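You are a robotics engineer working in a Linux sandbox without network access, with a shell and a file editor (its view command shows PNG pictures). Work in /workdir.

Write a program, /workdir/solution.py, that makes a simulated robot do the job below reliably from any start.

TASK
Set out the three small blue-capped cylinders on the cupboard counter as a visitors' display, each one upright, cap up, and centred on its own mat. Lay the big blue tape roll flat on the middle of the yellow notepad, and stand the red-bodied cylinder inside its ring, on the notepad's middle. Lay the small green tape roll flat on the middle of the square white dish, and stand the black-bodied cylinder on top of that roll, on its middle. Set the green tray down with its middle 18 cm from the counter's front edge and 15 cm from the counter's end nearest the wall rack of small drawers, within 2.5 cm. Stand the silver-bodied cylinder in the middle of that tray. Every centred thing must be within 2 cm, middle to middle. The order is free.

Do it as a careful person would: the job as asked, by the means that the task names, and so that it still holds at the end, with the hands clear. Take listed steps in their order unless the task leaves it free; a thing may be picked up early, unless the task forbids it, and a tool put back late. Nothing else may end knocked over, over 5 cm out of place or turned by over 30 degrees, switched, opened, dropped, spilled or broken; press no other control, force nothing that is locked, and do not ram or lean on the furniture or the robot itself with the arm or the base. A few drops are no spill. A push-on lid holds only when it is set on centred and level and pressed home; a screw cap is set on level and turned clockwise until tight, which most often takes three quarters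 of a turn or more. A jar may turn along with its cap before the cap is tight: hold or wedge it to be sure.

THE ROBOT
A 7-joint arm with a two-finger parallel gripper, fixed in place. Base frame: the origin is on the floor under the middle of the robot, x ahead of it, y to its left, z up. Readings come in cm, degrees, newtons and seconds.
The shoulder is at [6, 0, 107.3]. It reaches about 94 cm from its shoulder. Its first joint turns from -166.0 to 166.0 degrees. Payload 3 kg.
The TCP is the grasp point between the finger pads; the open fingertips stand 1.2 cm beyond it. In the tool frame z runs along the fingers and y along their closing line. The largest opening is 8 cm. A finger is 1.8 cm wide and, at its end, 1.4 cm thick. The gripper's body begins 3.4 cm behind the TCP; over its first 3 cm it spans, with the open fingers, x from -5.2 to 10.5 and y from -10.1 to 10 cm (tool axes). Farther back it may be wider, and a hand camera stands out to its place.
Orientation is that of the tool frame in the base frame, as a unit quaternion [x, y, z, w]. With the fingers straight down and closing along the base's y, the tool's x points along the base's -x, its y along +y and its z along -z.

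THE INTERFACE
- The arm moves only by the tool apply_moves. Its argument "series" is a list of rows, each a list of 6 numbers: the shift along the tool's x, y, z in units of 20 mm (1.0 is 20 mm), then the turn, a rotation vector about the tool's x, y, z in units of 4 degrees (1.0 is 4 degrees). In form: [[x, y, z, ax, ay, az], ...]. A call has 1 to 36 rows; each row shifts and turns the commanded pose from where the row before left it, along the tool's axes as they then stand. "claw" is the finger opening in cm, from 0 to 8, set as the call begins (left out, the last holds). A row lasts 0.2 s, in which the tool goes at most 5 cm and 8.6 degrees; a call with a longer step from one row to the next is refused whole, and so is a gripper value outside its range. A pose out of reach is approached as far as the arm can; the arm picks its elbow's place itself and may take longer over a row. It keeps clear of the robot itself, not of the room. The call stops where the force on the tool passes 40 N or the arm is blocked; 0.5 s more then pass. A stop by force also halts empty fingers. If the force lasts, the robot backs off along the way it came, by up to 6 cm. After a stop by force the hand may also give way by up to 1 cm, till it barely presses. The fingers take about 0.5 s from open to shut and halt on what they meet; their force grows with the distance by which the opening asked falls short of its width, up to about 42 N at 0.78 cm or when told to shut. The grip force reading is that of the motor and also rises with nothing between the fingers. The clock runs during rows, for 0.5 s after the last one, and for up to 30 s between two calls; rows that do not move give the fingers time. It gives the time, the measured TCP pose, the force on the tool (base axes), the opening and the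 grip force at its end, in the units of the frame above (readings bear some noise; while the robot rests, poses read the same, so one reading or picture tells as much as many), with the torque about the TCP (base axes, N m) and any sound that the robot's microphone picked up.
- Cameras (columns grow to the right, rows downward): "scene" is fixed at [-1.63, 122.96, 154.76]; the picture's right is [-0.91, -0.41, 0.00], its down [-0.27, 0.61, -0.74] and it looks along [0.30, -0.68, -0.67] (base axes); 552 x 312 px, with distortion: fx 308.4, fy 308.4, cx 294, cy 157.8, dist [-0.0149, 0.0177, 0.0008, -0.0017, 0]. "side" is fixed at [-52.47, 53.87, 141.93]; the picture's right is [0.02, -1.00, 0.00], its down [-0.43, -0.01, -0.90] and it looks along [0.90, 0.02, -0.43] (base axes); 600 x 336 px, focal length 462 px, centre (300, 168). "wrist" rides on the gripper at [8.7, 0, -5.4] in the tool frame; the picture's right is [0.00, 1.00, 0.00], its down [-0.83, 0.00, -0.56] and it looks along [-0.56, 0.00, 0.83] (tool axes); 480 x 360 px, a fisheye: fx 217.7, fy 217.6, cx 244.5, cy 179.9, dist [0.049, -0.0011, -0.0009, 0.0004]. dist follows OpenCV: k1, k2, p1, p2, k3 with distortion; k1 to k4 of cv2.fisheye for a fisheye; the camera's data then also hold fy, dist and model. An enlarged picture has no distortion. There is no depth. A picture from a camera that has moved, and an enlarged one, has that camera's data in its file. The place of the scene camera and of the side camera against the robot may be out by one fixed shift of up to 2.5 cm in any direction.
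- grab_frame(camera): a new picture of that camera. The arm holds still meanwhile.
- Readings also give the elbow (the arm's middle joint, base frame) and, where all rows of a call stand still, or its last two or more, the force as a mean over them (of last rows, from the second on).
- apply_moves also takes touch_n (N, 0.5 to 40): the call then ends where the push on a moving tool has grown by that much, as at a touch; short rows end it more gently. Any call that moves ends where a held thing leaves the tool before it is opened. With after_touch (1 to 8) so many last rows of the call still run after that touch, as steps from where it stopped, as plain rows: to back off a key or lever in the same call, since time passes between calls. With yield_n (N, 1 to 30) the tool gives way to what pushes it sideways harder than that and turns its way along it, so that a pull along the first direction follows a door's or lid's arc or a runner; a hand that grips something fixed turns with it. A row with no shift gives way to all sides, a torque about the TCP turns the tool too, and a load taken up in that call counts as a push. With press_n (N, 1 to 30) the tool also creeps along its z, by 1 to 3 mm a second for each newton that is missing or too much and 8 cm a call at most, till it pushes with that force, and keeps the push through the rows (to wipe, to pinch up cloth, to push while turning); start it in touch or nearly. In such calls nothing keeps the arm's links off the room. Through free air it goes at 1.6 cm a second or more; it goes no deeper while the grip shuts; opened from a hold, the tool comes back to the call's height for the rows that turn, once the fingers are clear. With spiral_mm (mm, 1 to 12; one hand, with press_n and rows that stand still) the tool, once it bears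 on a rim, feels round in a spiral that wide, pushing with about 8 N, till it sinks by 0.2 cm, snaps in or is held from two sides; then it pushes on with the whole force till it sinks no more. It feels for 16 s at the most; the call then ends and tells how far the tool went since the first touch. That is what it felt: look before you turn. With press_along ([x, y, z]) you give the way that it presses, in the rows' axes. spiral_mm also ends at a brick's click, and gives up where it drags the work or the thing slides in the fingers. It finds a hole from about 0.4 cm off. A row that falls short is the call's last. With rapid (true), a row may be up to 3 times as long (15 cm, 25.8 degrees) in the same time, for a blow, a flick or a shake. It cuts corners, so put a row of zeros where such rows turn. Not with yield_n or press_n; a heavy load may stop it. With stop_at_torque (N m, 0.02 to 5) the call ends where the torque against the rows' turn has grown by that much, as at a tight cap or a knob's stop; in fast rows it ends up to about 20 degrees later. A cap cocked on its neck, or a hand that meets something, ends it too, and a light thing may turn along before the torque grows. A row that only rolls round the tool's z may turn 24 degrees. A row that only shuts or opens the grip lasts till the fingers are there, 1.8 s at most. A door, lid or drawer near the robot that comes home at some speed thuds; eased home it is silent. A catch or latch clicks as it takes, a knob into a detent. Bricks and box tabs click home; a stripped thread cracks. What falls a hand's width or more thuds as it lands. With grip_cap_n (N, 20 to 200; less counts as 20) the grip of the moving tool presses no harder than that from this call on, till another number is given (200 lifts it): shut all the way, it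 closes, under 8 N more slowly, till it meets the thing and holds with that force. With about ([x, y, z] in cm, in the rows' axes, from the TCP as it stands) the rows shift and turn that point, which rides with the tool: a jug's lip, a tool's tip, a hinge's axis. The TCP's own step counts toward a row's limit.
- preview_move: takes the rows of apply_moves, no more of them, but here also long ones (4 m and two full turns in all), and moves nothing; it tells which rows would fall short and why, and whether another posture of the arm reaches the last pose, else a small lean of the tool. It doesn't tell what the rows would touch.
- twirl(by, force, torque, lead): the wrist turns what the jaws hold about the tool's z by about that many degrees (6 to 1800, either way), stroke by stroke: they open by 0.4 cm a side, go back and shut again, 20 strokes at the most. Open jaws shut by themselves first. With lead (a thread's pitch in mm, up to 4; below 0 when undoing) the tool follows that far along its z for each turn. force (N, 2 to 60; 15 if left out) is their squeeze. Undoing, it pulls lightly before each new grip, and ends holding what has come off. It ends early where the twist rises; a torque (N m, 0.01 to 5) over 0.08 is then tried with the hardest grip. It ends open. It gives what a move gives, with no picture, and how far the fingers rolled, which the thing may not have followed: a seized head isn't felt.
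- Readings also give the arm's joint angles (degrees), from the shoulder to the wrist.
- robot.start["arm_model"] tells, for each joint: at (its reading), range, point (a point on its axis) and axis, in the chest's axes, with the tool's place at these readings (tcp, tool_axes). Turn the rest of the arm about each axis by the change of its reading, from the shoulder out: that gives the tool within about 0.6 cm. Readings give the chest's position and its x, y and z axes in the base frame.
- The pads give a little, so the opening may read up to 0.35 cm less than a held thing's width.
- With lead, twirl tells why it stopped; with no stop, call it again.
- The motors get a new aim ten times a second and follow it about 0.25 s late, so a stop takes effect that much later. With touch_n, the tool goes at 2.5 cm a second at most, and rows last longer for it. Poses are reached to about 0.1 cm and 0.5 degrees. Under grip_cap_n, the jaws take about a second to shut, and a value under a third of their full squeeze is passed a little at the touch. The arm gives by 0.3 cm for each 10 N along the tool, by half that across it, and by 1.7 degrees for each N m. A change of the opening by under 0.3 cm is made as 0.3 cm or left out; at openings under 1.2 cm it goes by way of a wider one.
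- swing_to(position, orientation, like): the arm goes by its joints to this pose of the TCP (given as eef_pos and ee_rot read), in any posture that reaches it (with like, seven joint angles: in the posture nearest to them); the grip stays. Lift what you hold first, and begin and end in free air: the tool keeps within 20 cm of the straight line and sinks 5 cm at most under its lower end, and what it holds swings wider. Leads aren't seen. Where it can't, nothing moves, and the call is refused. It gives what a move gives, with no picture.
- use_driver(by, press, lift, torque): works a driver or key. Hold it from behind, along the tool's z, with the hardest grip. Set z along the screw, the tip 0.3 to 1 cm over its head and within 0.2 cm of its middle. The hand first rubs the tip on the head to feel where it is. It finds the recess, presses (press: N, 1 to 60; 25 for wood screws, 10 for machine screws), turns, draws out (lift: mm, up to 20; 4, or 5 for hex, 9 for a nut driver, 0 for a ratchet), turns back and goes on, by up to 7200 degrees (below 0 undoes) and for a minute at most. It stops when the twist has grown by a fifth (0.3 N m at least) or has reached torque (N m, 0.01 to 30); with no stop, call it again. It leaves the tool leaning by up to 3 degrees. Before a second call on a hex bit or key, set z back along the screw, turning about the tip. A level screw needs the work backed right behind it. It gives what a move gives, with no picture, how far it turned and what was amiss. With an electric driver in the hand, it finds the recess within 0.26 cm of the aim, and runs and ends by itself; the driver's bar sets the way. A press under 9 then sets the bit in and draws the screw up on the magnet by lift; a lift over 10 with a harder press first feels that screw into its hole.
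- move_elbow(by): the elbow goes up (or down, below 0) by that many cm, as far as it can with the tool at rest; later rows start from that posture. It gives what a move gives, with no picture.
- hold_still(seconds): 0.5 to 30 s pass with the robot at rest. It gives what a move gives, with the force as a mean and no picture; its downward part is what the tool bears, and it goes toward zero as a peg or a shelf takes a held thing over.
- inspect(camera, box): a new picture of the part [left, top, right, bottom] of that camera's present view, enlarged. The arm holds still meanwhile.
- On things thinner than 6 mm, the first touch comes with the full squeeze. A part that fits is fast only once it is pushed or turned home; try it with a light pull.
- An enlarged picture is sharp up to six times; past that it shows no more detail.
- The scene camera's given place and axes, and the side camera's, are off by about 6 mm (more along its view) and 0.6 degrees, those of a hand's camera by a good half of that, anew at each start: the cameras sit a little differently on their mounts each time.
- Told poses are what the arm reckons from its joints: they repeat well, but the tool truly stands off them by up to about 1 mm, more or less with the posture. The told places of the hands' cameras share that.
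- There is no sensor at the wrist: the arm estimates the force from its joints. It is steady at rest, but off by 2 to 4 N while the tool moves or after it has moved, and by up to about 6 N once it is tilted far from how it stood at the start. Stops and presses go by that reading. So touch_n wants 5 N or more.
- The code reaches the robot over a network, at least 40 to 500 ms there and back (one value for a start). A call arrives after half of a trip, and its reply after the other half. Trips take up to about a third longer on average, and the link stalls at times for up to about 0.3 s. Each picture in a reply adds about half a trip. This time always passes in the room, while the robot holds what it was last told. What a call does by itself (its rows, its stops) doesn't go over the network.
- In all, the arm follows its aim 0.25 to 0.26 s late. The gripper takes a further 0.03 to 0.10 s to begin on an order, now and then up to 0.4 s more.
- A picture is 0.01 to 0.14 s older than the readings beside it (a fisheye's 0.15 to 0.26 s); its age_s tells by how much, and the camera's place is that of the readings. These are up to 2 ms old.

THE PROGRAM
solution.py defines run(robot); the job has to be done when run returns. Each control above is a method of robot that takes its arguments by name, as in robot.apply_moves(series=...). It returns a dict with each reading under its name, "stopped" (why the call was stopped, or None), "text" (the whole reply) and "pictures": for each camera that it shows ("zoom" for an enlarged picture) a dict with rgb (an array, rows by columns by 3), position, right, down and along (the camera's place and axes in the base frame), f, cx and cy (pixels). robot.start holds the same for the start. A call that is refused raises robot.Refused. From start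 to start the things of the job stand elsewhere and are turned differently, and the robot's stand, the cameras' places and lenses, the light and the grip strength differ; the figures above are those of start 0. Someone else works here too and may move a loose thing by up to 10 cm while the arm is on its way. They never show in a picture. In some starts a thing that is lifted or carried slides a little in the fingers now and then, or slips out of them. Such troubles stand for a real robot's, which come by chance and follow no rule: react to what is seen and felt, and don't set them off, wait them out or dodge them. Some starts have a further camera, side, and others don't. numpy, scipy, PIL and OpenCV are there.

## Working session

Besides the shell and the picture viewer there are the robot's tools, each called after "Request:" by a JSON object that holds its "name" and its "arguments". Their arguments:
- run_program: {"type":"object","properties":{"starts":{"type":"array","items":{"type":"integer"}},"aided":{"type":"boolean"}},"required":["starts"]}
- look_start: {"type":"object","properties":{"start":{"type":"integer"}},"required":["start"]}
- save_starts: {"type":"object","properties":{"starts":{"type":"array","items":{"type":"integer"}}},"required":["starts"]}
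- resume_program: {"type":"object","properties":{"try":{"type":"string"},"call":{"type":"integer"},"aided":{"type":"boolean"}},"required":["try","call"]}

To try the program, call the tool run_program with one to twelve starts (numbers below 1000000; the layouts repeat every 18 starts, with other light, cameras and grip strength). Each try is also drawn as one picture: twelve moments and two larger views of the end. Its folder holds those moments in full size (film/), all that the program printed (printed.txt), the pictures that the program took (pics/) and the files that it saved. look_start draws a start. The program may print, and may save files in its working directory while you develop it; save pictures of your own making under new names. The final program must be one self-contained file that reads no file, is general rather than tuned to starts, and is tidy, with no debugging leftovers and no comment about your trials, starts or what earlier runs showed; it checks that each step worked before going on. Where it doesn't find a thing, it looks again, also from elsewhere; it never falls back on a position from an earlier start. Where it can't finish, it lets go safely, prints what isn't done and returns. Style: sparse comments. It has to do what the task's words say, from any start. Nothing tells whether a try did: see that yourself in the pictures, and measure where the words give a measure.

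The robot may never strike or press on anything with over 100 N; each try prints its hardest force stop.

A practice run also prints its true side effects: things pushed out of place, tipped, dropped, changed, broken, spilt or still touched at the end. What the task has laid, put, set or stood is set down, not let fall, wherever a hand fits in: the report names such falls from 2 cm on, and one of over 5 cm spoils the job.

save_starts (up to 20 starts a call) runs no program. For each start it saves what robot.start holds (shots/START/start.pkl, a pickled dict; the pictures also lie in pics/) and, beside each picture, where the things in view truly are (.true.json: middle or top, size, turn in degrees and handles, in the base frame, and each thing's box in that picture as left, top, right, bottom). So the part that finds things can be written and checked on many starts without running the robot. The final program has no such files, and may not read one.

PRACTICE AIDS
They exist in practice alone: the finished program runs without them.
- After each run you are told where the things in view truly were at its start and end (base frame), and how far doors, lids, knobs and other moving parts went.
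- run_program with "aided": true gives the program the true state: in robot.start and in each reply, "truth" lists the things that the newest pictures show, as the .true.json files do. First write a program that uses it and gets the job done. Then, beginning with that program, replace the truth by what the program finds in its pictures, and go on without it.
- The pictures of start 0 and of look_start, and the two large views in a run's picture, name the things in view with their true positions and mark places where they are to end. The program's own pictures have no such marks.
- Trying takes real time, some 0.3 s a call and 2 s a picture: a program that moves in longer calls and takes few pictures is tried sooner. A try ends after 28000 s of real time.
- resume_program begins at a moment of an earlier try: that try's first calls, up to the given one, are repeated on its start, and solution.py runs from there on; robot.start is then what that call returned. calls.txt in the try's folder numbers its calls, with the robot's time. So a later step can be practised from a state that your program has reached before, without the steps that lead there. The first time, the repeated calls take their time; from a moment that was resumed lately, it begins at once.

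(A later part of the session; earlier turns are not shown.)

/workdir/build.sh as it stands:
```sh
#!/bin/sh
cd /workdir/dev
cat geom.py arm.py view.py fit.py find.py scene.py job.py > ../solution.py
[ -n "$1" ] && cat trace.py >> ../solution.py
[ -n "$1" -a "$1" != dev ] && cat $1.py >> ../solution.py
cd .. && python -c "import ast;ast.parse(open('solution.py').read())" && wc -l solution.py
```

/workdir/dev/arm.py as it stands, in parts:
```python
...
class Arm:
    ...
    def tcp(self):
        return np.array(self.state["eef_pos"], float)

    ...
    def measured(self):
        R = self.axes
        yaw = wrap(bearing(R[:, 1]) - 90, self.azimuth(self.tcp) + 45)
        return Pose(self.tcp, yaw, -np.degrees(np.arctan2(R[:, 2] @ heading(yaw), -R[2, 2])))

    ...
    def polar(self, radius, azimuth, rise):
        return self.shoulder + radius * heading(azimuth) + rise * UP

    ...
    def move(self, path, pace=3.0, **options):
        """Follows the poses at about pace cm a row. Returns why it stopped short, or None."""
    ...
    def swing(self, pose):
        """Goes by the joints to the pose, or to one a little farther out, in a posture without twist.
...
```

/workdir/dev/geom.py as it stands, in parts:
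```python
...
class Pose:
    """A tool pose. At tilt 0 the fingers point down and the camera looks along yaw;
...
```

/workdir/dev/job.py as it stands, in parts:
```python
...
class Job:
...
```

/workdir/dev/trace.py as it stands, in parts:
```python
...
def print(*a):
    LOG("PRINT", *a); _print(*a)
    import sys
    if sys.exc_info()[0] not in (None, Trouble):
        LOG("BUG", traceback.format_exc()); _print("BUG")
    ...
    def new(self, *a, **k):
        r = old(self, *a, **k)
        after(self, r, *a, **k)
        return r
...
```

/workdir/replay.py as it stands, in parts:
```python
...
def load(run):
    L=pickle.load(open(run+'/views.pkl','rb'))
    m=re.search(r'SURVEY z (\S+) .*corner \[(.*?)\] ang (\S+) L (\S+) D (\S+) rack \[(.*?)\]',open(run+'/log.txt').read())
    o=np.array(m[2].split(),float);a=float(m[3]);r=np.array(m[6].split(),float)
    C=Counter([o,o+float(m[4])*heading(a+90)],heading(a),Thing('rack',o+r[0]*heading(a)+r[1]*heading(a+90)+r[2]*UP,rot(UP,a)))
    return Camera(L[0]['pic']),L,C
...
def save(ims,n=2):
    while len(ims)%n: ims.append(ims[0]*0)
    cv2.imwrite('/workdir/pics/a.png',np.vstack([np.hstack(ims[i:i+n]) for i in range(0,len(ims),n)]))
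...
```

```bash
cd /workdir && python summ.py 'runs/026*' | cut -c1-400; grep -l BUG runs/026*/log.txt; head -70 runs/026_start3003/log.txt | cut -c1-220
```

```text
026_start1001 looks 46 t 340.9 | sw sw sw sw sw sw sw S z89.53 L91.7 D62.4 roll=0.20 tray=0.71 silver=0.08 red=0.13 ring=1.14 @39 load? black=0.08 I CPU 10.4
026_start10010 looks 61 t 432.3 | sw sw sw sw sw sw S z89.59 L91.8 D62.4 roll=0.16 @19 LOSE tray @22<the green tray slipped out of the fingers.> tray=0.86 silver=0.38 red=0.21 ring=1.07 @50 load? @50<the black cylinder slipped out of the fingers.> @54 load? @55 load? black=0.20 I CPU 13.9
026_start11011 looks 47 t 330.2 | sw sw sw sw sw sw sw S z89.59 L91.6 D62.4 roll=0.06 tray=0.93 silver=0.21 red=0.04 ring=1.06 sw black=0.26 I CPU 12.3
026_start12012 looks 50 t 325.1 | sw sw sw sw sw sw sw S z89.55 L91.8 D62.4 @9<the green tape roll slipped out of the fingers.> @14 dish moved 1.2 roll=0.17 tray=0.80 silver=0.27 red=0.22 ring=1.15 black=0.29 I CPU 11.1
026_start2002 looks 47 t 334.6 | sw sw sw sw sw sw sw S z89.57 L91.8 D62.4 roll=0.23 tray=0.79 silver=0.10 red=0.20 ring=1.25 sw @40 load? black=0.32 I CPU 11.9
026_start3003 looks 13 t 119.2 | @6<Looking again: the wall rack was not found.> S z88.76 L93.4 D54.1 @13<the arm stopped: it fell short.> @13<the arm stopped: it fell short.> @13<the arm stopped: it fell short.> @13<the arm stopped: it fell short.> @13<the arm stopped: it fell short.> @13<the arm stopped: it fell short.> @13<the arm stopped: it fell short.> @13<the arm stopped: it fell short.> @1
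026_start4004 looks 46 t 311.7 | sw sw sw sw sw sw sw S z89.52 L91.8 D62.4 roll=0.20 tray=0.81 silver=0.14 red=0.11 ring=1.01 black=0.07 I CPU 10.6
026_start5005 looks 46 t 344.5 | sw sw sw sw sw sw sw S z89.54 L91.7 D62.4 @10 dish moved 1.4 roll=0.06 tray=0.79 silver=0.12 red=0.10 ring=1.14 sw black=0.17 I CPU 10.6
026_start6006 looks 47 t 323.7 | sw sw sw sw sw sw sw S z89.59 L91.7 D61.6 roll=0.15 tray=0.84 silver=0.05 red=0.15 ring=1.05 black=0.19 I CPU 11.8
026_start7007 looks 58 t 415.1 | sw sw sw sw sw sw sw S z89.57 L91.7 D62.4 @9<the green tape roll slipped out of the fingers.> @12<the green tape roll slipped out of the fingers.> roll=0.13 @21 LOSE tray @23<the green tray slipped out of the fingers.> tray=0.79 silver=0.16 red=0.15 ring=1.01 black=0.18 I CPU 12.5
026_start8008 looks 47 t 323.0 | sw sw sw sw sw sw sw S z89.57 L91.7 D62.4 roll=0.11 tray=0.75 silver=0.24 red=0.04 ring=1.18 sw black=0.09 I CPU 11.8
026_start9009 looks 65 t 415.3 | sw sw sw sw sw sw sw S z89.46 L92.1 D61.6 @11 LOSE dish roll=0.19 tray=0.62 silver=0.07 red=0.42 @37 LOSE red @37<the red cylinder is no longer where it was.> red=0.41 ring=0.64 black=0.38 @58 LOSE dish I sw CPU 16.1
       apply 4 {'claw': 8.0} [-11.72  36.88 121.02] yaw 0 tilt -0 gap 8.0 J [ 50 -46  46 124  31  92  86] F [0.1, 0.1, 0.0]  
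       apply 24 {} [-10.69  34.79 124.13] yaw 38 tilt -2 gap 8.0 J [ 12 -81  42 117  53 124  20] F [-0.1, -0.8, -1.6]  
       hold_ 0 {'seconds': 1.0} [-10.7   34.79 124.12] yaw 38 tilt -2 gap 8.0 J [ 12 -81  42 117  53 124  20] F [-0.1, -0.8, -1.6]  
  look 0 t 11.6
       apply 24 {} [ -3.74  32.23 125.17] yaw 37 tilt -2 gap 8.0 J [ 11 -80  38 123  46 121  12] F [-0.4, 0.8, -1.5]  
       hold_ 0 {'seconds': 1.0} [ -3.75  32.23 125.19] yaw 37 tilt -2 gap 8.0 J [ 11 -80  38 123  46 121  12] F [-0.4, 0.9, -1.5]  
  look 1 t 19.9
       apply 13 {} [ -3.75  32.23 125.18] yaw 38 tilt -2 gap 8.0 J [ 11 -79  38 123  46 121  12] F [-0.5, 0.3, -1.4]  
       hold_ 0 {'seconds': 1.0} [ -3.75  32.23 125.18] yaw 38 tilt -2 gap 8.0 J [ 11 -79  38 123  46 121  12] F [-0.5, 0.4, -1.5]  
  look 2 t 27.2
    search pad True [41.97 69.98 89.8 ]
    fit tray [52.91 49.26 89.8 ] -> [54.   49.12 89.8 ] shown 0.56 agree 0.95 spread 0.18 misfit 0.39
    search tray True [54.   49.12 89.8 ]
    search ring True [ 0.76 65.18 89.8 ]
    fit roll [39.51 31.76 89.8 ] -> [40.25 31.78 89.8 ] shown 0.64 agree 1.00 spread 0.09 misfit 0.31
    search roll True [40.25 31.78 89.8 ]
    search red True [22.31 51.86 89.8 ]
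    search black True [14.47 59.3  89.8 ]
    search silver True [13.83 44.86 89.8 ]
       apply 11 {} [ -3.75  32.23 125.18] yaw 38 tilt -2 gap 8.0 J [ 11 -79  38 123  46 121  12] F [-0.4, 0.4, -1.4]  
       hold_ 0 {'seconds': 1.0} [ -3.75  32.23 125.18] yaw 38 tilt -2 gap 8.0 J [ 11 -79  38 123  46 121  12] F [-0.4, 0.4, -1.4]  
  look 3 t 36.4
       apply 22 {} [ -3.75  32.23 125.18] yaw 38 tilt -2 gap 8.0 J [ 11 -79  38 123  46 121  12] F [-0.4, 0.3, -1.4]  
       hold_ 0 {'seconds': 1.0} [ -3.75  32.23 125.18] yaw 38 tilt -2 gap 8.0 J [ 11 -79  38 123  46 121  12] F [-0.4, 0.3, -1.4]  
  look 4 t 43.6
       apply 36 {} [ -3.75  32.23 125.18] yaw 38 tilt -2 gap 8.0 J [ 11 -79  38 123  46 121  12] F [-0.5, 0.4, -1.3]  
       hold_ 0 {'seconds': 1.0} [ -3.75  32.23 125.18] yaw 38 tilt -2 gap 8.0 J [ 11 -79  38 123  46 121  12] F [-0.5, 0.4, -1.3]  
  look 5 t 50.9
       apply 36 {} [ -3.75  32.23 125.18] yaw 38 tilt -2 gap 8.0 J [ 11 -79  38 123  46 121  12] F [-0.4, 0.3, -1.3]  
       apply 8 {} [ -4.68  31.51 123.77] yaw 58 tilt 1 gap 8.0 J [ 17 -76  42 122  39 120  -5] F [-0.4, -1.2, 0.7]  
       hold_ 0 {'seconds': 1.0} [ -4.68  31.51 123.77] yaw 58 tilt 1 gap 8.0 J [ 17 -76  42 122  39 120  -5] F [-0.4, -1.2, 0.7]  
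  look 6 t 60.8
PRINT Looking again: the wall rack was not found.
       apply 4 {'claw': 8.0} [ -4.68  31.51 123.77] yaw 58 tilt 1 gap 8.0 J [ 17 -76  42 122  39 120  -5] F [-0.4, -1.2, 0.7]  
       apply 13 {} [ -4.69  31.64 124.88] yaw 66 tilt 0 gap 8.0 J [ 20 -73  39 124  43 118 -10] F [-0.9, -1.3, -2.9]  
       hold_ 0 {'seconds': 1.0} [ -4.67  31.64 124.89] yaw 66 tilt 0 gap 8.0 J [ 20 -73  39 124  43 118 -10] F [-0.7, -1.2, -2.9]  
  look 7 t 71.8
       apply 18 {} [ -3.86  31.45 125.09] yaw 66 tilt 0 gap 8.0 J [ 19 -73  38 124  42 118 -12] F [-0.2, -0.5, -0.8]  
       hold_ 0 {'seconds': 1.0} [ -3.86  31.46 125.08] yaw 66 tilt 0 gap 8.0 J [ 19 -73  38 124  42 118 -12] F [-0.3, -0.4, -0.8]  
  look 8 t 79.2
       apply 11 {} [ -3.86  31.46 125.22] yaw 67 tilt 0 gap 8.0 J [ 19 -73  38 123  42 118 -12] F [-0.7, 0.3, -1.2]  
       hold_ 0 {'seconds': 1.0} [ -3.87  31.46 125.21] yaw 67 tilt 0 gap 8.0 J [ 19 -73  38 124  42 118 -12] F [-0.6, 0.3, -1.2]  
  look 9 t 86.4
    fit pad [46.19 75.68 83.8 ] -> [47.   76.73 83.8 ] shown 0.50 agree 0.25 spread 0.17 misfit 0.13
    fit pad [46.19 70.08 83.8 ] -> [46.97 70.58 83.8 ] shown 0.49 agree 0.25 spread 0.22 misfit 0.07
    fit pad [55.99 79.18 83.8 ] -> [55.85 79.33 83.8 ] shown 0.33 agree 0.25 spread 5.00 misfit 0.09
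    search pad False 
    fit tray [-11.91  89.68  83.8 ] -> [-13.11  89.91  83.8 ] shown 0.26 agree 0.85 spread 0.57 misfit 0.18
    fit tray [63.69 51.88 83.8 ] -> [64.93 52.86 83.8 ] shown 0.75 agree 0.68 spread 0.13 misfit 0.69
    fit tray [68.59 51.18 83.8 ] -> [70.05 51.79 83.8 ] shown 1.00 agree 0.25 spread 0.18 misfit 0.55
    search tray False 
    fit ring [ 1.59 69.08 83.8 ] -> [ 1.99 71.85 83.8 ] shown 1.00 agree 0.45 spread 0.05 misfit 1.96
    search ring False 
    search roll True [47.67 32.97 83.8 ]
    search red True [27.25 56.49 83.8 ]
    search black True [18.09 65.06 83.8 ]
    search silver True [17.37 48.32 83.8 ]
       apply 9 {} [ -3.61  32.02 125.36] yaw 67 tilt -1 gap 8.0 J [ 19 -73  38 124  43 116 -12] F [-1.5, -0.2, -2.2]  
       hold_ 0 {'seconds': 1.0} [ -3.61  31.97 125.34] yaw 67 tilt -1 gap 8.0 J [ 19 -73  38 124  43 116 -12] F [-1.2, 0.1, -2.0]  
  look 10 t 95.4
       apply 19 {} [ -3.61  31.97 125.34] yaw 67 tilt -1 gap 8.0 J [ 19 -73  38 124  43 116 -12] F [-1.2, 0.1, -2.1]  
       hold_ 0 {'seconds': 1.0} [ -3.61  31.97 125.34] yaw 67 tilt -1 gap 8.0 J [ 19 -73  38 124  43 116 -12] F [-1.1, 0.0, -2.1]  
  look 11 t 102.7
       apply 33 {} [ -3.61  31.97 125.34] yaw 67 tilt -1 gap 8.0 J [ 19 -73  38 124  43 116 -12] F [-1.1, 0.0, -1.9]  
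       hold_ 0 {'seconds': 1.0} [ -3.61  31.97 125.34] yaw 67 tilt -1 gap 8.0 J [ 19 -73  38 124  43 116 -12] F [-1.1, 0.0, -2.0]  
  look 12 t 109.8
       apply 36 {} [ -3.61  31.97 125.34] yaw 67 tilt -1 gap 8.0 J [ 19 -73  38 124  43 116 -12] F [-1.0, 0.0, -2.0]  
       apply 5 {} [ -3.57  31.59 124.5 ] yaw 75 tilt -0 gap 8.0 J [ 21 -73  40 124  39 114 -20] F [-1.2, -1.8, -1.0]  
       hold_ 0 {'seconds': 1.0} [ -3.57  31.59 124.49] yaw 75 tilt -0 gap 8.0 J [ 21 -73  40 124  39 114 -20] F [-1.1, -1.7, -0.9]  
  look 13 t 119.2
```

```bash
cd /workdir && ls runs/026_start3003; head -40 runs/026_start3003/calls.txt | cut -c1-330; grep -h -m1 "apply 4 {'claw': 8.0}" runs/02[3-6]*/log.txt | cut -c1-140
```

```text
calls.txt
film
film.png
log.txt
pics
printed.txt
solution.py
views.pkl
1 1.6 s apply_moves
2 7.5 s apply_moves
3 9.4 s hold_still
4 9.9 s grab_frame
5 11.6 s hold_still
6 15.6 s apply_moves
7 17.6 s hold_still
8 18.1 s grab_frame
9 19.9 s hold_still
10 23.0 s apply_moves
11 25.0 s hold_still
12 25.4 s grab_frame
13 27.2 s hold_still
14 32.4 s apply_moves
15 34.3 s hold_still
16 34.8 s grab_frame
17 36.4 s hold_still
18 39.5 s apply_moves
19 41.5 s hold_still
20 41.9 s grab_frame
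21 43.6 s hold_still
22 46.7 s apply_moves
23 48.7 s hold_still
24 49.2 s grab_frame
25 50.9 s hold_still
26 54.1 s apply_moves
27 56.6 s apply_moves
28 58.7 s hold_still
29 59.2 s grab_frame
30 60.8 s hold_still
31 64.1 s apply_moves
32 67.7 s apply_moves
33 69.6 s hold_still
34 70.1 s grab_frame
35 71.8 s hold_still
36 75.1 s apply_moves
37 77.0 s hold_still
38 77.5 s grab_frame
39 79.2 s hold_still
40 82.3 s apply_moves
       apply 4 {'claw': 8.0} [ 39.97   9.24 111.27] yaw -0 tilt 0 gap 8.0 J [ 14 -37   1 147   1  70  14] F [0.2, -0.1, 0.0]  
       apply 4 {'claw': 8.0} [ 45.84  -2.22 118.19] yaw -0 tilt 0 gap 8.0 J [ -1 -29  -2 131  -1  78  -2] F [0.0, -0.1, 0.1]  
       apply 4 {'claw': 8.0} [ -2.15  48.48 110.52] yaw -0 tilt -0 gap 7.99 J [ 42 -19  52 126  16  67  87] F [0.0, -0.1, 0.2]  
       apply 4 {'claw': 8.0} [  3.26  55.67 120.98] yaw 0 tilt -0 gap 7.99 J [89 -1  4 99  0 82 93] F [0.1, 0.1, 0.0]  
       apply 4 {'claw': 8.0} [ 35.49  15.86 110.66] yaw 0 tilt -0 gap 8.0 J [ 26 -40   2 150   1  70  27] F [0.1, -0.1, 0.0]  
       apply 4 {'claw': 8.0} [ 37.62  30.62 112.22] yaw 0 tilt -0 gap 7.99 J [ 44 -21   0 133   0  68  44] F [0.0, 0.0, 0.0]  
       apply 4 {'claw': 8.0} [ 39.38  11.54 112.38] yaw -0 tilt 0 gap 7.99 J [ 17 -37   1 146   1  72  18] F [0.1, 0.0, 0.2]  
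       apply 4 {'claw': 8.0} [ 50.61  18.65 116.78] yaw 0 tilt 0 gap 8.0 J [ 22 -14   1 120   0  74  22] F [-0.1, 0.1, 0.0]  
       apply 4 {'claw': 8.0} [ 39.74  10.25 110.49] yaw -0 tilt -0 gap 8.01 J [ 16 -37   1 148   0  69  16] F [0.0, -0.1, 0.0]  
       apply 4 {'claw': 8.0} [ 39.24  12.01 111.08] yaw 0 tilt -0 gap 8.0 J [ 19 -37   1 147   1  69  19] F [0.0, -0.1, 0.1]  
       apply 4 {'claw': 8.0} [ 28.72  48.08 113.18] yaw 0 tilt -0 gap 8.0 J [ 65  -5   0 115   0  70  65] F [0.0, -0.1, -0.1]  
       apply 4 {'claw': 8.0} [  0.53  40.45 118.97] yaw 0 tilt -0 gap 8.02 J [ 54 -34  34 128  18  82  80] F [0.0, 0.0, 0.0]  
       apply 4 {'claw': 8.0} [ 43.09  33.47 119.48] yaw 0 tilt -0 gap 8.0 J [ 41 -11   1 113   0  78  42] F [0.0, 0.1, -0.1]  
       apply 4 {'claw': 8.0} [ 40.5   36.84 118.04] yaw 0 tilt -0 gap 8.0 J [ 46 -10   1 114   0  76  47] F [0.0, 0.0, 0.0]  
       apply 4 {'claw': 8.0} [ 25.37  29.26 117.32] yaw -0 tilt -0 gap 8.0 J [ 14 -46  31 138  22  84  34] F [0.0, 0.0, 0.0]  
       apply 4 {'claw': 8.0} [  9.74  52.73 115.32] yaw 0 tilt -0 gap 8.0 J [ 79  -6   7 113   1  73  85] F [0.1, -0.1, -0.1]  
       apply 4 {'claw': 8.0} [ 37.01 -12.89 111.41] yaw 0 tilt -0 gap 7.99 J [-17 -41  -5 149  -3  71 -19] F [0.0, 0.0, 0.0]  
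       apply 4 {'claw': 8.0} [ 15.03  34.71 117.86] yaw 0 tilt 0 gap 8.01 J [ 72 -36   3 137   2  80  74] F [0.0, 0.0, -0.1]  
       apply 4 {'claw': 8.0} [ 16.6   51.75 119.83] yaw 0 tilt -0 gap 7.99 J [ 78  -6   0 107   0  79  78] F [0.0, 0.0, -0.1]  
       apply 4 {'claw': 8.0} [ 55.78   2.37 115.63] yaw -0 tilt -0 gap 8.0 J [  2 -11   1 118   0  73   3] F [-0.2, -0.4, 0.2]  
       apply 4 {'claw': 8.0} [ 39.26  32.72 113.06] yaw 0 tilt 0 gap 8.0 J [ 43 -16   2 127   0  69  44] F [0.0, 0.1, -0.1]  
       apply 4 {'claw': 8.0} [ -0.13  48.53 117.47] yaw 0 tilt -0 gap 8.0 J [ 64 -15  30 118   8  76  91] F [0.0, 0.0, 0.1]  
       apply 4 {'claw': 8.0} [  4.91  48.75 113.28] yaw 0 tilt -0 gap 8.0 J [ 59 -15  30 123   8  70  85] F [0.1, 0.1, 0.0]  
       apply 4 {'claw': 8.0} [ 45.78  19.73 120.78] yaw -0 tilt -0 gap 8.0 J [ 24 -21   2 121   1  80  26] F [-0.1, 0.3, 0.2]  
       apply 4 {'claw': 8.0} [ 47.9   -8.31 111.56] yaw 0 tilt -0 gap 8.0 J [-10 -23  -1 136  -1  67 -11] F [0.0, 0.1, 0.0]  
       apply 4 {'claw': 8.0} [ 38.23  39.48 111.9 ] yaw 0 tilt -0 gap 8.01 J [ 51  -8   0 121   0  67  51] F [0.7, 0.1, 0.1]  
       apply 4 {'claw': 8.0} [ 23.67  50.67 115.64] yaw -0 tilt -0 gap 8.01 J [ 70  -4   1 111   0  73  71] F [0.0, 0.0, 0.1]  
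       apply 4 {'claw': 8.0} [ 37.93  28.04 116.6 ] yaw 0 tilt -0 gap 8.0 J [ 40 -24   1 130   0  75  41] F [0.1, 0.0, 0.0]  
       apply 4 {'claw': 8.0} [ 42.33  16.88 113.92] yaw 0 tilt -0 gap 8.01 J [ 24 -28   1 137   1  72  24] F [0.1, -0.1, 0.0]  
       apply 4 {'claw': 8.0} [ 27.53  48.76 113.35] yaw 0 tilt -0 gap 7.99 J [ 66  -5   0 115   0  70  66] F [0.0, 0.1, -0.2]  
       apply 4 {'claw': 8.0} [ 23.14  50.96 119.05] yaw 0 tilt -0 gap 8.0 J [ 71  -5   0 106   0  78  71] F [-0.1, -0.3, 0.4]  
       apply 4 {'claw': 8.0} [ 50.   -14.39 113.71] yaw 0 tilt -0 gap 7.99 J [-13 -17  -4 127  -1  70 -17] F [0.1, 0.0, 0.0]  
       apply 4 {'claw': 8.0} [ 33.57  21.93 115.95] yaw 0 tilt -0 gap 8.0 J [ 38 -38   1 141   0  77  38] F [0.3, 0.0, 0.0]  
       apply 4 {'claw': 8.0} [-11.72  36.88 121.02] yaw 0 tilt -0 gap 8.0 J [ 50 -46  46 124  31  92  86] F [0.1, 0.1, 0.0]  
       apply 4 {'claw': 8.0} [ 39.75  10.76 115.24] yaw 0 tilt -0 gap 7.99 J [ 15 -37   2 142   1  76  16] F [0.0, -0.1, 0.0]  
       apply 4 {'claw': 8.0} [ 21.7   51.6  119.96] yaw 0 tilt -0 gap 8.01 J [ 73  -4   0 105   0  80  73] F [0.1, 0.0, -0.1]  
       apply 4 {'claw': 8.0} [ 24.18  42.04 117.57] yaw 0 tilt -0 gap 8.0 J [ 71 -19  -4 123  -1  76  68] F [0.0, 0.1, 0.0]  
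       apply 4 {'claw': 8.0} [ 49.62  19.47 113.03] yaw 0 tilt -0 gap 7.99 J [ 23 -14   1 126   0  69  24] F [0.0, 0.0, 0.0]  
       apply 4 {'claw': 8.0} [ 43.38 -16.07 118.69] yaw -0 tilt -0 gap 8.02 J [-22 -28  -1 129  -1  78 -23] F [0.0, 0.0, -0.1]  
       apply 4 {'claw': 8.0} [ 50.39   6.45 120.27] yaw -0 tilt -0 gap 8.01 J [  6 -20   2 121   1  80   8] F [0.0, -0.2, 0.1]  
```

View /workdir/runs/026_start3003/film.png

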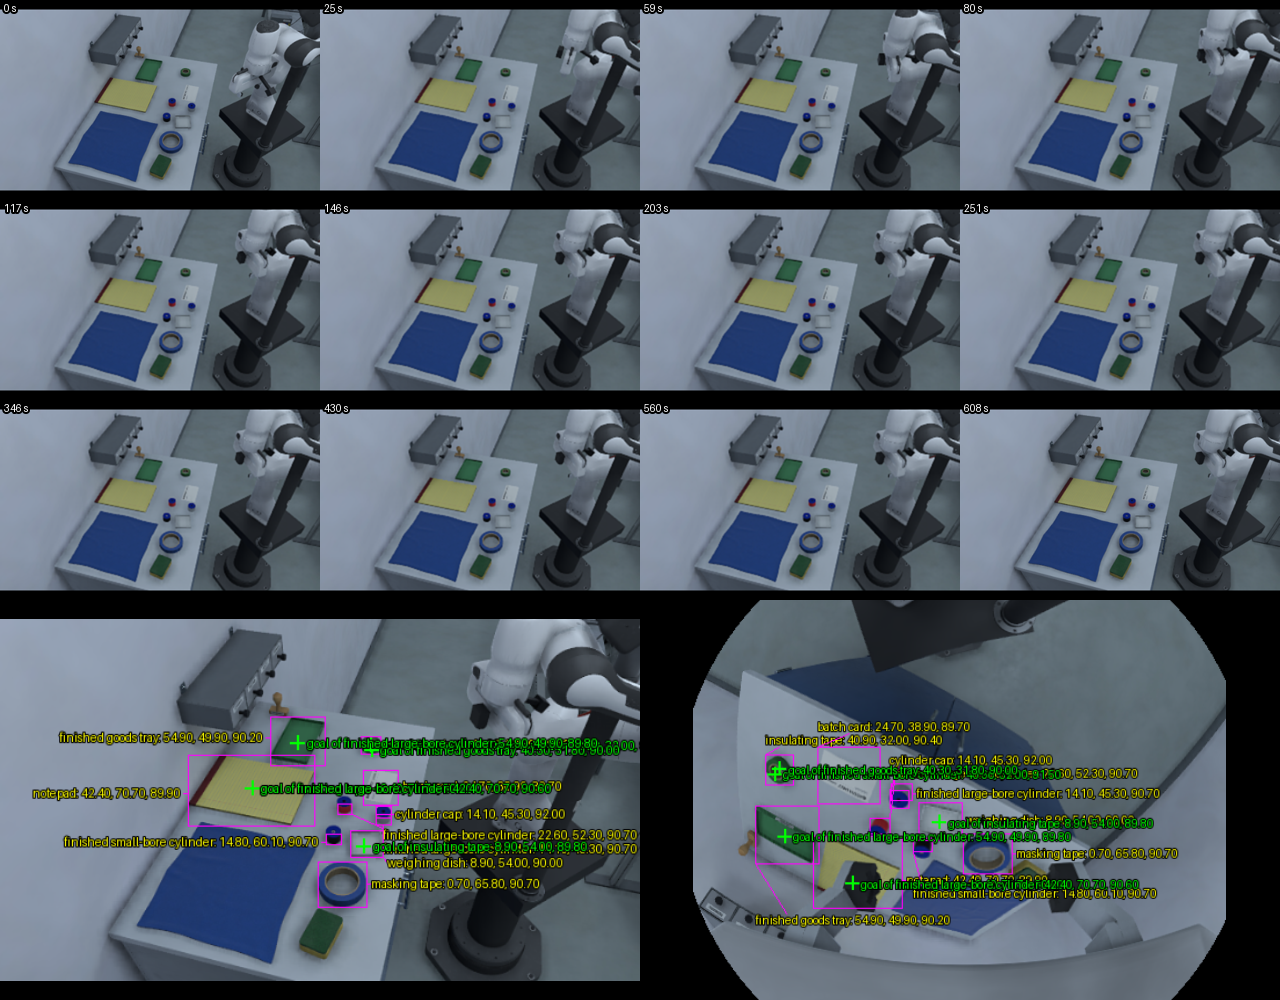

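```bash
cd /workdir && cat > dev/probe.py <<'EOF'

def run(robot):
    job = Job(robot); arm = job.arm
    print(robot.start["text"][:600])
    az = arm.azimuth(arm.tcp)
    print("az", az, arm.shoulder)
    def sw(pose, like=True):
        azimuth = arm.azimuth(pose.p); roll = pose.yaw - azimuth
        k = dict(like=[azimuth, -30.0, 0.0, 135.0, 0.0, 70.0 + pose.tilt * np.cos(np.radians(roll)), -roll]) if like else {}
        try:
            r = robot.swing_to(position=pose.p.tolist(), orientation=Rotation.from_matrix(pose.R).as_quat().tolist(), **k)
            arm.state = r; arm.pose = arm.measured()
            print("OK", pose.p, r["joint angles"], r["stopped"]); return True
        except robot.Refused as e:
            print("REFUSED", pose.p, pose.yaw, like, e); return False
    for r in (34, 46):
        if sw(Pose(arm.polar(r, az, 23), az, -5)): return
    print(robot.preview_move(series=[[-3, 0, -4, 0, 0, 0]])["text"][:900])
    for r, a, h in ((40, az - 30, 20), (45, az - 50, 20), (50, az, 15), (40, az, 14)):
        if sw(Pose(arm.polar(r, a, h), a, 0)): return
EOF
./build.sh probe
```

```text
1764 solution.py
```

Request:
{"name": "run_program", "arguments": {"starts": [3003], "aided": true}}

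```text
start 3003: the program ran to its end; ended at 3 s after 7 calls; force stops 0; side effects: none; picture: runs/027_start3003/film.png
truly, at the start (base frame, cm): masking tape middle [0.7, 65.8, 90.7], turned -135.0 degrees; notepad middle [42.4, 70.7, 89.9], turned -45.0 degrees; finished large-bore cylinder middle [22.6, 52.3, 90.7], turned -135.0 degrees; insulating tape middle [40.9, 32.0, 90.4], turned 102.0 degrees; weighing dish top [8.9, 54.0, 89.8], turned 150.0 degrees; finished small-bore cylinder middle [14.8, 60.1, 90.7], turned -135.0 degrees; finished goods tray middle [54.9, 49.9, 90.2], turned -45.0 degrees; cupboard counter top [21.2, 56.6, 89.5], turned -135.0 degrees; finished large-bore cylinder middle [14.1, 45.3, 90.7], turned -135.0 degrees; finished goods tray top [54.9, 49.9, 89.8], turned -45.0 degrees; cylinder cap middle [14.1, 45.3, 92.0], turned -135.0 degrees; weighing dish middle [8.9, 54.0, 90.0], turned 150.0 degrees
truly, at the end (base frame, cm): masking tape middle [0.7, 65.8, 90.7], turned -135.0 degrees; notepad middle [42.4, 70.7, 89.9], turned -45.0 degrees; finished large-bore cylinder middle [22.6, 52.3, 90.7], turned -135.0 degrees; insulating tape middle [40.9, 32.0, 90.4], turned 102.0 degrees; weighing dish top [8.9, 54.0, 89.8], turned 150.0 degrees; finished small-bore cylinder middle [14.8, 60.1, 90.7], turned -135.0 degrees; finished goods tray middle [54.9, 49.9, 90.2], turned -45.0 degrees; cupboard counter top [21.2, 56.6, 89.5], turned -135.0 degrees; finished large-bore cylinder middle [14.1, 45.3, 90.7], turned -135.0 degrees; finished goods tray top [54.9, 49.9, 89.8], turned -45.0 degrees; cylinder cap middle [14.1, 45.3, 92.0], turned -135.0 degrees; weighing dish middle [8.9, 54.0, 90.0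], turned 150.0 degrees
t: 0.0
eef_pos: [-11.72, 36.88, 121.02]
ee_rot: [0.0, 1.0, 0.0, 0.0]
contact_force: [0.0, 0.0, 0.0]
torque: [0.0, 0.0, 0.0]
finger_gap: 8.0
grasp_force: 0.2
joint angles: [49.5, -45.6, 45.8, 123.5, 30.9, 91.7, 86.3]
elbow: [-10.59, -10.31, 133.48]
chest position: [0.0, 0.01, 107.3]
chest axes: [[1.0, 0.0, 0.0], [0.0, 1.0, 0.0], [0.0, 0.0, 1.0]]
az 115.66929030664463 [  6.     0.01 107.3 ]
REFUSED [ -8.73  30.65 130.3 ] 115.66929030664463 True it found no way there; nothing moved
BUG
REFUSED [-13.93  41.47 130.3 ] 115.66929030664463 True it found no way there; nothing moved
BUG
would fall short: row 1 (row 1: the arm would meet the robot's body; short by 4.0 cm and 0.0 degrees; no clear posture reaches the last pose from here; it does with the tool turned by [21.0, 21.0, 0.0] degrees about the base axes)
REFUSED [  9.02  39.9  127.3 ] 85.66929030664463 True it found no way there; nothing moved
BUG
REFUSED [ 24.54  41.01 127.3 ] 65.66929030664463 True it found no way there; nothing moved
BUG
REFUSED [-15.66  45.08 122.3 ] 115.66929030664463 True it found no way there; nothing moved
BUG
REFUSED [-11.33  36.06 121.3 ] 115.66929030664463 True it found no way there; nothing moved
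BUG
```

Request:
{"name": "save_starts", "arguments": {"starts": [400,401,402,403,404,405,406,407,408,409,410,411,412,413,414,415,416,417,418,3003]}}

```text
shots/400: start.pkl, pics/000_scene.true.json, pics/000_wrist.true.json, pics/000_side.true.json
shots/401: start.pkl, pics/000_scene.true.json, pics/000_wrist.true.json, pics/000_side.true.json
shots/402: start.pkl, pics/000_scene.true.json, pics/000_wrist.true.json, pics/000_side.true.json
shots/403: start.pkl, pics/000_scene.true.json, pics/000_wrist.true.json, pics/000_side.true.json
shots/404: start.pkl, pics/000_scene.true.json, pics/000_wrist.true.json, pics/000_side.true.json
shots/405: start.pkl, pics/000_scene.true.json, pics/000_wrist.true.json, pics/000_side.true.json
shots/406: start.pkl, pics/000_scene.true.json, pics/000_wrist.true.json, pics/000_side.true.json
shots/407: start.pkl, pics/000_scene.true.json, pics/000_wrist.true.json, pics/000_side.true.json
shots/408: start.pkl, pics/000_scene.true.json, pics/000_wrist.true.json, pics/000_side.true.json
shots/409: start.pkl, pics/000_scene.true.json, pics/000_wrist.true.json, pics/000_side.true.json
shots/410: start.pkl, pics/000_scene.true.json, pics/000_wrist.true.json, pics/000_side.true.json
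shots/411: start.pkl, pics/000_scene.true.json, pics/000_wrist.true.json, pics/000_side.true.json
shots/412: start.pkl, pics/000_scene.true.json, pics/000_wrist.true.json, pics/000_side.true.json
shots/413: start.pkl, pics/000_scene.true.json, pics/000_wrist.true.json, pics/000_side.true.json
shots/414: start.pkl, pics/000_scene.true.json, pics/000_wrist.true.json, pics/000_side.true.json
shots/415: start.pkl, pics/000_scene.true.json, pics/000_wrist.true.json, pics/000_side.true.json
shots/416: start.pkl, pics/000_scene.true.json, pics/000_wrist.true.json, pics/000_side.true.json
shots/417: start.pkl, pics/000_scene.true.json, pics/000_wrist.true.json, pics/000_side.true.json
shots/418: start.pkl, pics/000_scene.true.json, pics/000_wrist.true.json, pics/000_side.true.json
shots/3003: start.pkl, pics/000_scene.true.json, pics/000_wrist.true.json, pics/000_side.true.json
```

```bash
cd /workdir && cat > starts.py <<'EOF'
import pickle,glob,numpy as np,sys
rows=[]
for f in glob.glob('shots/*/start.pkl'):
    s=pickle.load(open(f,'rb')); n=int(f.split('/')[1]); p=np.array(s['eef_pos'])
    d=p-[6,0,107.3]
    rows.append((np.degrees(np.arctan2(d[1],d[0])),n,np.hypot(d[0],d[1]),p[2],s['joint angles'],s['elbow']))
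rows.sort()
print(len(rows))
for r in rows[:3]+rows[-int(sys.argv[1]):]: print('az %.0f start %d (%d) r %.0f z %.0f'%(r[0],r[1],r[1]%18,r[2],r[3]),np.round(r[4]).astype(int),np.round(r[5]))
print('tw', [(r[1], round(r[0]), r[4][2]) for r in rows if abs(r[4][2])>20])
print('minr',sorted((round(r[2]),r[1]) for r in rows)[:6],'maxr',sorted((round(r[2]),r[1]) for r in rows)[-4:])
EOF
python starts.py 12; ls shots/3003 shots/3003/pics
```

```text
58
az -23 start 402 (6) r 44 z 119 [-21 -21  -1 123   0  78 -22] [  2.   1. 140.]
az -14 start 412 (16) r 35 z 115 [-10 -38  -3 142  -2  75 -12] [ -7.   2. 137.]
az -12 start 405 (9) r 41 z 119 [ -8 -28  -3 129  -2  79 -10] [ -1.   0. 139.]
az 91 start 15 (15) r 40 z 118 [ 65 -31  21 131  11  78  81] [ -1.  -7. 138.]
az 96 start 1 (1) r 41 z 112 [ 64 -29  28 138  14  69  84] [ -1.  -6. 138.]
az 97 start 110 (2) r 38 z 114 [ 63 -37  28 139  17  75  81] [ -4. -10. 137.]
az 99 start 200 (2) r 42 z 120 [ 56 -31  34 125  17  82  84] [ -4.  -6. 138.]
az 101 start 213 (15) r 49 z 111 [ 32 -25  62 124  23  70  83] [ -6.   1. 138.]
az 105 start 11 (11) r 50 z 111 [ 44 -20  56 124  18  69  91] [ -3.   0. 139.]
az 107 start 411 (15) r 50 z 118 [ 72 -14  32 115   7  77 101] [  2.   1. 140.]
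az 108 start 415 (1) r 46 z 117 [ 76 -21  27 124  10  75  99] [  1.  -3. 139.]
az 108 start 406 (10) r 50 z 114 [ 75 -12  30 120   7  71 103] [  2.   1. 140.]
az 108 start 401 (5) r 50 z 119 [ 72 -13  32 113   7  78 103] [  2.   1. 140.]
az 112 start 416 (2) r 53 z 115 [ 65  -8  44 113   6  73 107] [  1.   4. 139.]
az 116 start 3003 (15) r 41 z 121 [ 50 -46  46 124  31  92  86] [-11. -10. 133.]
tw [(204, 60, 36.4), (12, 65, 41.8), (15, 91, 20.7), (1, 96, 28.0), (110, 97, 28.2), (200, 99, 33.7), (213, 101, 61.5), (11, 105, 55.9), (411, 107, 31.8), (415, 108, 27.3), (406, 108, 30.5), (401, 108, 32.5), (416, 112, 44.4), (3003, 116, 45.8)]
minr [(32, 4), (33, 201), (34, 205), (35, 0), (35, 16), (35, 409)] maxr [(52, 214), (53, 8), (53, 416), (54, 10)]
shots/3003:
pics
start.pkl

shots/3003/pics:
000_scene.json
000_scene.png
000_scene.true.json
000_side.json
000_side.png
000_side.true.json
000_wrist.json
000_wrist.png
000_wrist.true.json
```

```bash
cd /workdir && python - <<'EOF'
from PIL import Image
ims=[Image.open(f'shots/{n}/pics/000_{c}.png').convert('RGB') for n in (3003,416) for c in ('scene','side')]
W=Image.new('RGB',(1500,860))
for i,im in enumerate(ims):
    W.paste(im.resize((int(im.width*1.25),int(im.height*1.25))),((i%2)*750,(i//2)*430))
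W.save('pics/a.png')
EOF
cat shots/3003/pics/000_scene.json shots/3003/pics/000_side.json; python - <<'EOF'
import pickle
s=pickle.load(open('/workdir/shots/3003/start.pkl','rb')); print(s['arm_model']); print(s.keys())
EOF
```

```text
{"position": [-60.06, 100.59, 192.71], "right": [-0.4995, -0.8663, 0.0], "down": [-0.6208, 0.358, -0.6974], "along": [0.6042, -0.3484, -0.7167], "f": 437.7, "cx": 294.0, "cy": 157.8, "fy": 437.6, "dist": [-0.0149, 0.0177, 0.0008, -0.0017, 0], "model": "radial", "age_s": 0.105}{"position": [-65.02, 34.21, 124.65], "right": [0.273, -0.962, 0.0], "down": [-0.2421, -0.0687, -0.9678], "along": [0.9311, 0.2642, -0.2517], "f": 461.6, "cx": 300.0, "cy": 168.0, "age_s": 0.116}{'at': [49.48, -45.61, 45.84, 123.48, 30.88, 91.69, 86.25], 'range': [[-164.0, 164.0], [-99.0, 99.0], [-164.0, 164.0], [6.0, 174.0], [-164.0, 164.0], [-33.0, 179.0], [-209.0, 119.0]], 'point': [[6.0, 0.0, 0.0], [6.0, 0.0, 0.0], [-8.67, -17.17, 22.11], [-10.56, -10.27, 26.21], [-12.29, 28.1, 34.42], [-12.29, 28.1, 34.42], [-11.72, 36.88, 23.72]], 'axis': [[0.0, 0.0, 1.0], [-0.7602, 0.6497, 0.0], [-0.4642, -0.5433, 0.6995], [-0.8556, 0.071, -0.5127], [0.0652, 0.9974, 0.0294], [-0.9979, 0.0652, 0.0004], [-0.0004, -0.0002, -1.0]], 'slides': [False, False, False, False, False, False, False], 'tcp': [-11.72, 36.88, 13.72], 'tool_axes': [[-1.0, -0.0001, 0.0004], [-0.0001, 1.0, -0.0002], [-0.0004, -0.0002, -1.0]]}
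dict_keys(['stopped', 'text', 't', 'eef_pos', 'ee_rot', 'contact_force', 'torque', 'finger_gap', 'grasp_force', 'joint angles', 'elbow', 'chest position', 'chest axes', 'pictures', 'arm_model'])
```

View /workdir/pics/a.png

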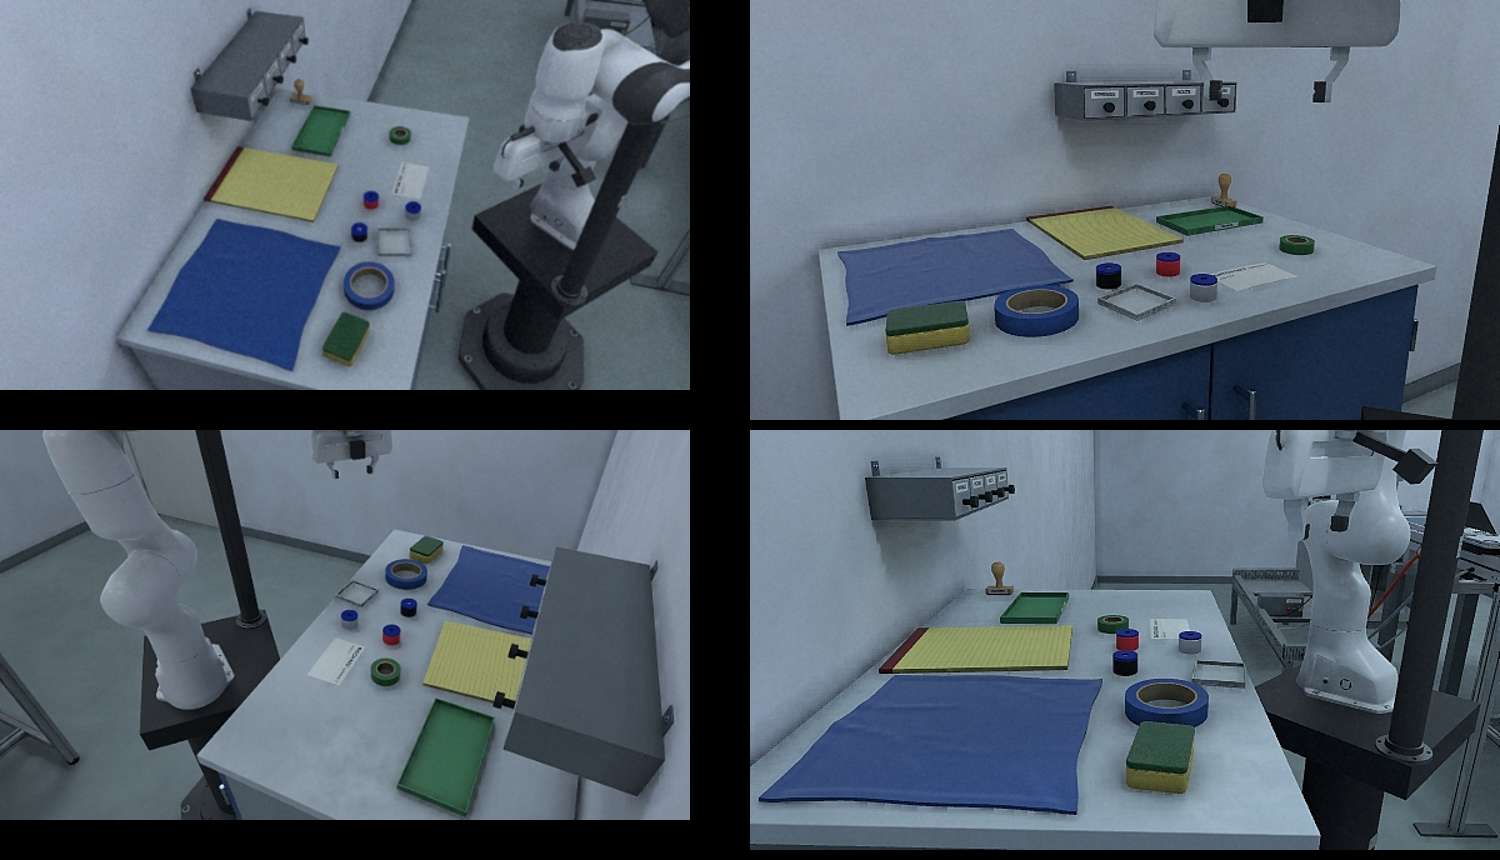

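```bash
cd /workdir && python - <<'EOF'
import json,numpy as np
for n,c,uv in ((3003,'scene',(454.4,232)),(416,'side',(521.6,254.4)),(416,'scene',(200,152))):
    j=json.load(open(f'shots/{n}/pics/000_{c}.json'))
    d=np.array(j['along'])+np.array(j['right'])*(uv[0]-j['cx'])/j['f']+np.array(j['down'])*(uv[1]-j['cy'])/j['f']
    p=np.array(j['position']); print(p+d*(74.5-p[2])/d[2])
EOF
cat simlib.py | head -80; grep -c "swing" runs/02[1-6]*/log.txt | awk -F: '{print $2}' | sort | uniq -c
```

```text
[-15.33251889  14.90820469  74.5       ]
[-14.95821174  14.0410771   74.5       ]
[-17.20538216  17.67721391  74.5       ]
import pickle,glob,sys,time,json
for f in ('geom','arm','view','fit','find','scene','job'): exec(compile(open(f'/workdir/dev/{f}.py').read(),f,'exec'))
np.set_printoptions(precision=2,suppress=True,linewidth=200)
class Fake:
    Refused=KeyError
def world(s):
    r=Fake();r.start=pickle.load(open(f'/workdir/shots/{s}/start.pkl','rb'));job=Job(r);W=job.things
    T=[]
    for f in glob.glob(f'/workdir/shots/{s}/pics/*.true.json'):
        d=json.load(open(f));T+=d if isinstance(d,list) else d['things']
    names={'masking tape':'ring','insulating tape':'roll','notepad':'pad','finished goods tray':'tray','weighing dish':'dish','finished small-bore cylinder':'black'}
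    for t in T:
        if t['name']=='cupboard counter':
            a=wrap(t['yaw']+180);u,v=heading(a),heading(a+90);o=np.array(t['top'])-22*u-46*v
    for t in T:
        n=names.get(t['name'])
        if n=='dish' and 'top' in t: W[n]=Thing(n,np.array(t['top'])-0.3*UP,rot(UP,t['yaw']))
        elif n and 'centre' in t: W[n]=Thing(n,[*t['centre'][:2],t['foot_top_z'][0]],rot(UP,t['yaw']+(90 if n=='pad' else 0)))
    rack=Thing('rack',o+53.3*u+25*v+22*UP,rot(UP,a))
    C=job.scene.counter=Counter([o,o+92*v],u,rack);job.scene.z=o[2]
    for n,p in dict(red=(20,42),black=(20,53),silver=(9,43)).items(): W[n]=Thing(n,C.point(*p))
    job.tray_yaw=a+90
    return job
      1 0
      4 6
     28 7
     24 8
```

```bash
cd /workdir && cat > dev/probe.py <<'EOF'

def run(robot):
    job = Job(robot); arm = job.arm
    def st(tag): print(tag, arm.tcp, "yaw %.0f" % arm.pose.yaw, np.round(arm.state["joint angles"]), arm.state["elbow"], arm.state["stopped"])
    st("start")
    az = arm.azimuth(arm.tcp)
    goal = Pose(arm.polar(46, 65, arm.tcp[2] - arm.shoulder[2]), arm.pose.yaw)
    r = robot.preview_move(series=[[*((goal.p - arm.tcp) @ arm.axes / 2), 0, 0, 0]])
    print(r.keys(), r["text"][:400])
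    print(arm.move([goal])); st("moved")
    print(arm.swing(Pose(arm.polar(34, 65, 23), 65, -5))); st("swung")
    for a in (90, 100, 110, 120, 130, 140, -100, -140):
        print(a, arm.swing(Pose(arm.polar(34, a, 23), a, -5))); st("swung")
EOF
./build.sh probe
```

```text
1757 solution.py
```

Request:
{"name": "run_program", "arguments": {"starts": [3003], "aided": true}}

```text
start 3003: the program ran to its end; ended at 35 s after 39 calls; force stops 0; side effects: none; picture: runs/029_start3003/film.png
truly, at the start (base frame, cm): masking tape middle [0.7, 65.8, 90.7], turned -135.0 degrees; notepad middle [42.4, 70.7, 89.9], turned -45.0 degrees; finished large-bore cylinder middle [22.6, 52.3, 90.7], turned -135.0 degrees; insulating tape middle [40.9, 32.0, 90.4], turned 102.0 degrees; weighing dish top [8.9, 54.0, 89.8], turned 150.0 degrees; finished small-bore cylinder middle [14.8, 60.1, 90.7], turned -135.0 degrees; finished goods tray middle [54.9, 49.9, 90.2], turned -45.0 degrees; cupboard counter top [21.2, 56.6, 89.5], turned -135.0 degrees; finished large-bore cylinder middle [14.1, 45.3, 90.7], turned -135.0 degrees; finished goods tray top [54.9, 49.9, 89.8], turned -45.0 degrees; cylinder cap middle [14.1, 45.3, 92.0], turned -135.0 degrees; weighing dish middle [8.9, 54.0, 90.0], turned 150.0 degrees
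truly, at the end (base frame, cm): masking tape middle [0.7, 65.8, 90.7], turned -135.0 degrees; notepad middle [42.4, 70.7, 89.9], turned -45.0 degrees; finished large-bore cylinder middle [22.6, 52.3, 90.7], turned -135.0 degrees; insulating tape middle [40.9, 32.0, 90.4], turned 102.0 degrees; weighing dish top [8.9, 54.0, 89.8], turned 150.0 degrees; finished small-bore cylinder middle [14.8, 60.1, 90.7], turned -135.0 degrees; finished goods tray middle [54.9, 49.9, 90.2], turned -45.0 degrees; cupboard counter top [21.2, 56.6, 89.5], turned -135.0 degrees; finished large-bore cylinder middle [14.1, 45.3, 90.7], turned -135.0 degrees; finished goods tray top [54.9, 49.9, 89.8], turned -45.0 degrees
start [-11.72  36.88 121.02] yaw 0 [ 50. -46.  46. 124.  31.  92.  86.] [-10.59, -10.31, 133.48] None
dict_keys(['stopped', 'text', 'would fall short', 'truth', 'pictures']) would fall short: row 1 (row 1: the arm would meet the robot's body; short by 31.6 cm and 0.0 degrees; another posture of the arm reaches the last pose)
it fell short
moved [ -6.33  37.59 121.  ] yaw 0 [ -2. -89.  42. 120.  60. 130.  47.] [-25.29, 6.69, 113.8] None
False
swung [ -6.33  37.59 121.  ] yaw 0 [ -2. -89.  42. 120.  60. 130.  47.] [-25.29, 6.69, 113.8] None
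90 False
swung [ -6.33  37.59 121.  ] yaw 0 [ -2. -89.  42. 120.  60. 130.  47.] [-25.29, 6.69, 113.8] None
100 False
swung [ -6.33  37.59 121.  ] yaw 0 [ -2. -89.  42. 120.  60. 130.  47.] [-25.29, 6.69, 113.8] None
110 False
swung [ -6.33  37.59 121.  ] yaw 0 [ -2. -89.  42. 120.  60. 130.  47.] [-25.29, 6.69, 113.8] None
120 False
swung [ -6.33  37.59 121.  ] yaw 0 [ -2. -89.  42. 120.  60. 130.  47.] [-25.29, 6.69, 113.8] None
130 False
swung [ -6.33  37.59 121.  ] yaw 0 [ -2. -89.  42. 120.  60. 130.  47.] [-25.29, 6.69, 113.8] None
140 False
swung [ -6.33  37.59 121.  ] yaw 0 [ -2. -89.  42. 120.  60. 130.  47.] [-25.29, 6.69, 113.8] None
-100 False
swung [ -6.33  37.59 121.  ] yaw 0 [ -2. -89.  42. 120.  60. 130.  47.] [-25.29, 6.69, 113.8] None
-140 True
swung [-26.15 -27.   130.33] yaw -140 [-123.  -27.  -12.  112.   -6.   89.    6.] [8.31, 6.81, 139.22] None
```

```bash
cd /workdir && ls runs/029_start3003/film runs/029_start3003/pics | head -40; python - <<'EOF'
from PIL import Image
import glob
fs=sorted(glob.glob('/workdir/runs/029_start3003/film/*.png'))
print(fs)
W=Image.new('RGB',(1500,1000))
for i,f in enumerate([fs[0],fs[1],fs[2],fs[-4],fs[-3],fs[-1]]):
    im=Image.open(f).convert('RGB'); w,h=im.size
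    W.paste(im.crop((int(w*.55),0,w,int(h*.8))).resize((500,500)),((i%3)*500,(i//3)*500))
W.save('/workdir/pics/a.png')
EOF
```

```text
runs/029_start3003/film:
00_0s.png
01_5s.png
02_5s.png
03_10s.png
04_10s.png
05_16s.png
06_16s.png
07_21s.png
08_21s.png
09_33s.png
10_33s.png
11_35s.png

runs/029_start3003/pics:
000_scene.json
000_scene.png
000_side.json
000_side.png
000_wrist.json
000_wrist.png
['/workdir/runs/029_start3003/film/00_0s.png', '/workdir/runs/029_start3003/film/01_5s.png', '/workdir/runs/029_start3003/film/02_5s.png', '/workdir/runs/029_start3003/film/03_10s.png', '/workdir/runs/029_start3003/film/04_10s.png', '/workdir/runs/029_start3003/film/05_16s.png', '/workdir/runs/029_start3003/film/06_16s.png', '/workdir/runs/029_start3003/film/07_21s.png', '/workdir/runs/029_start3003/film/08_21s.png', '/workdir/runs/029_start3003/film/09_33s.png', '/workdir/runs/029_start3003/film/10_33s.png', '/workdir/runs/029_start3003/film/11_35s.png']
```

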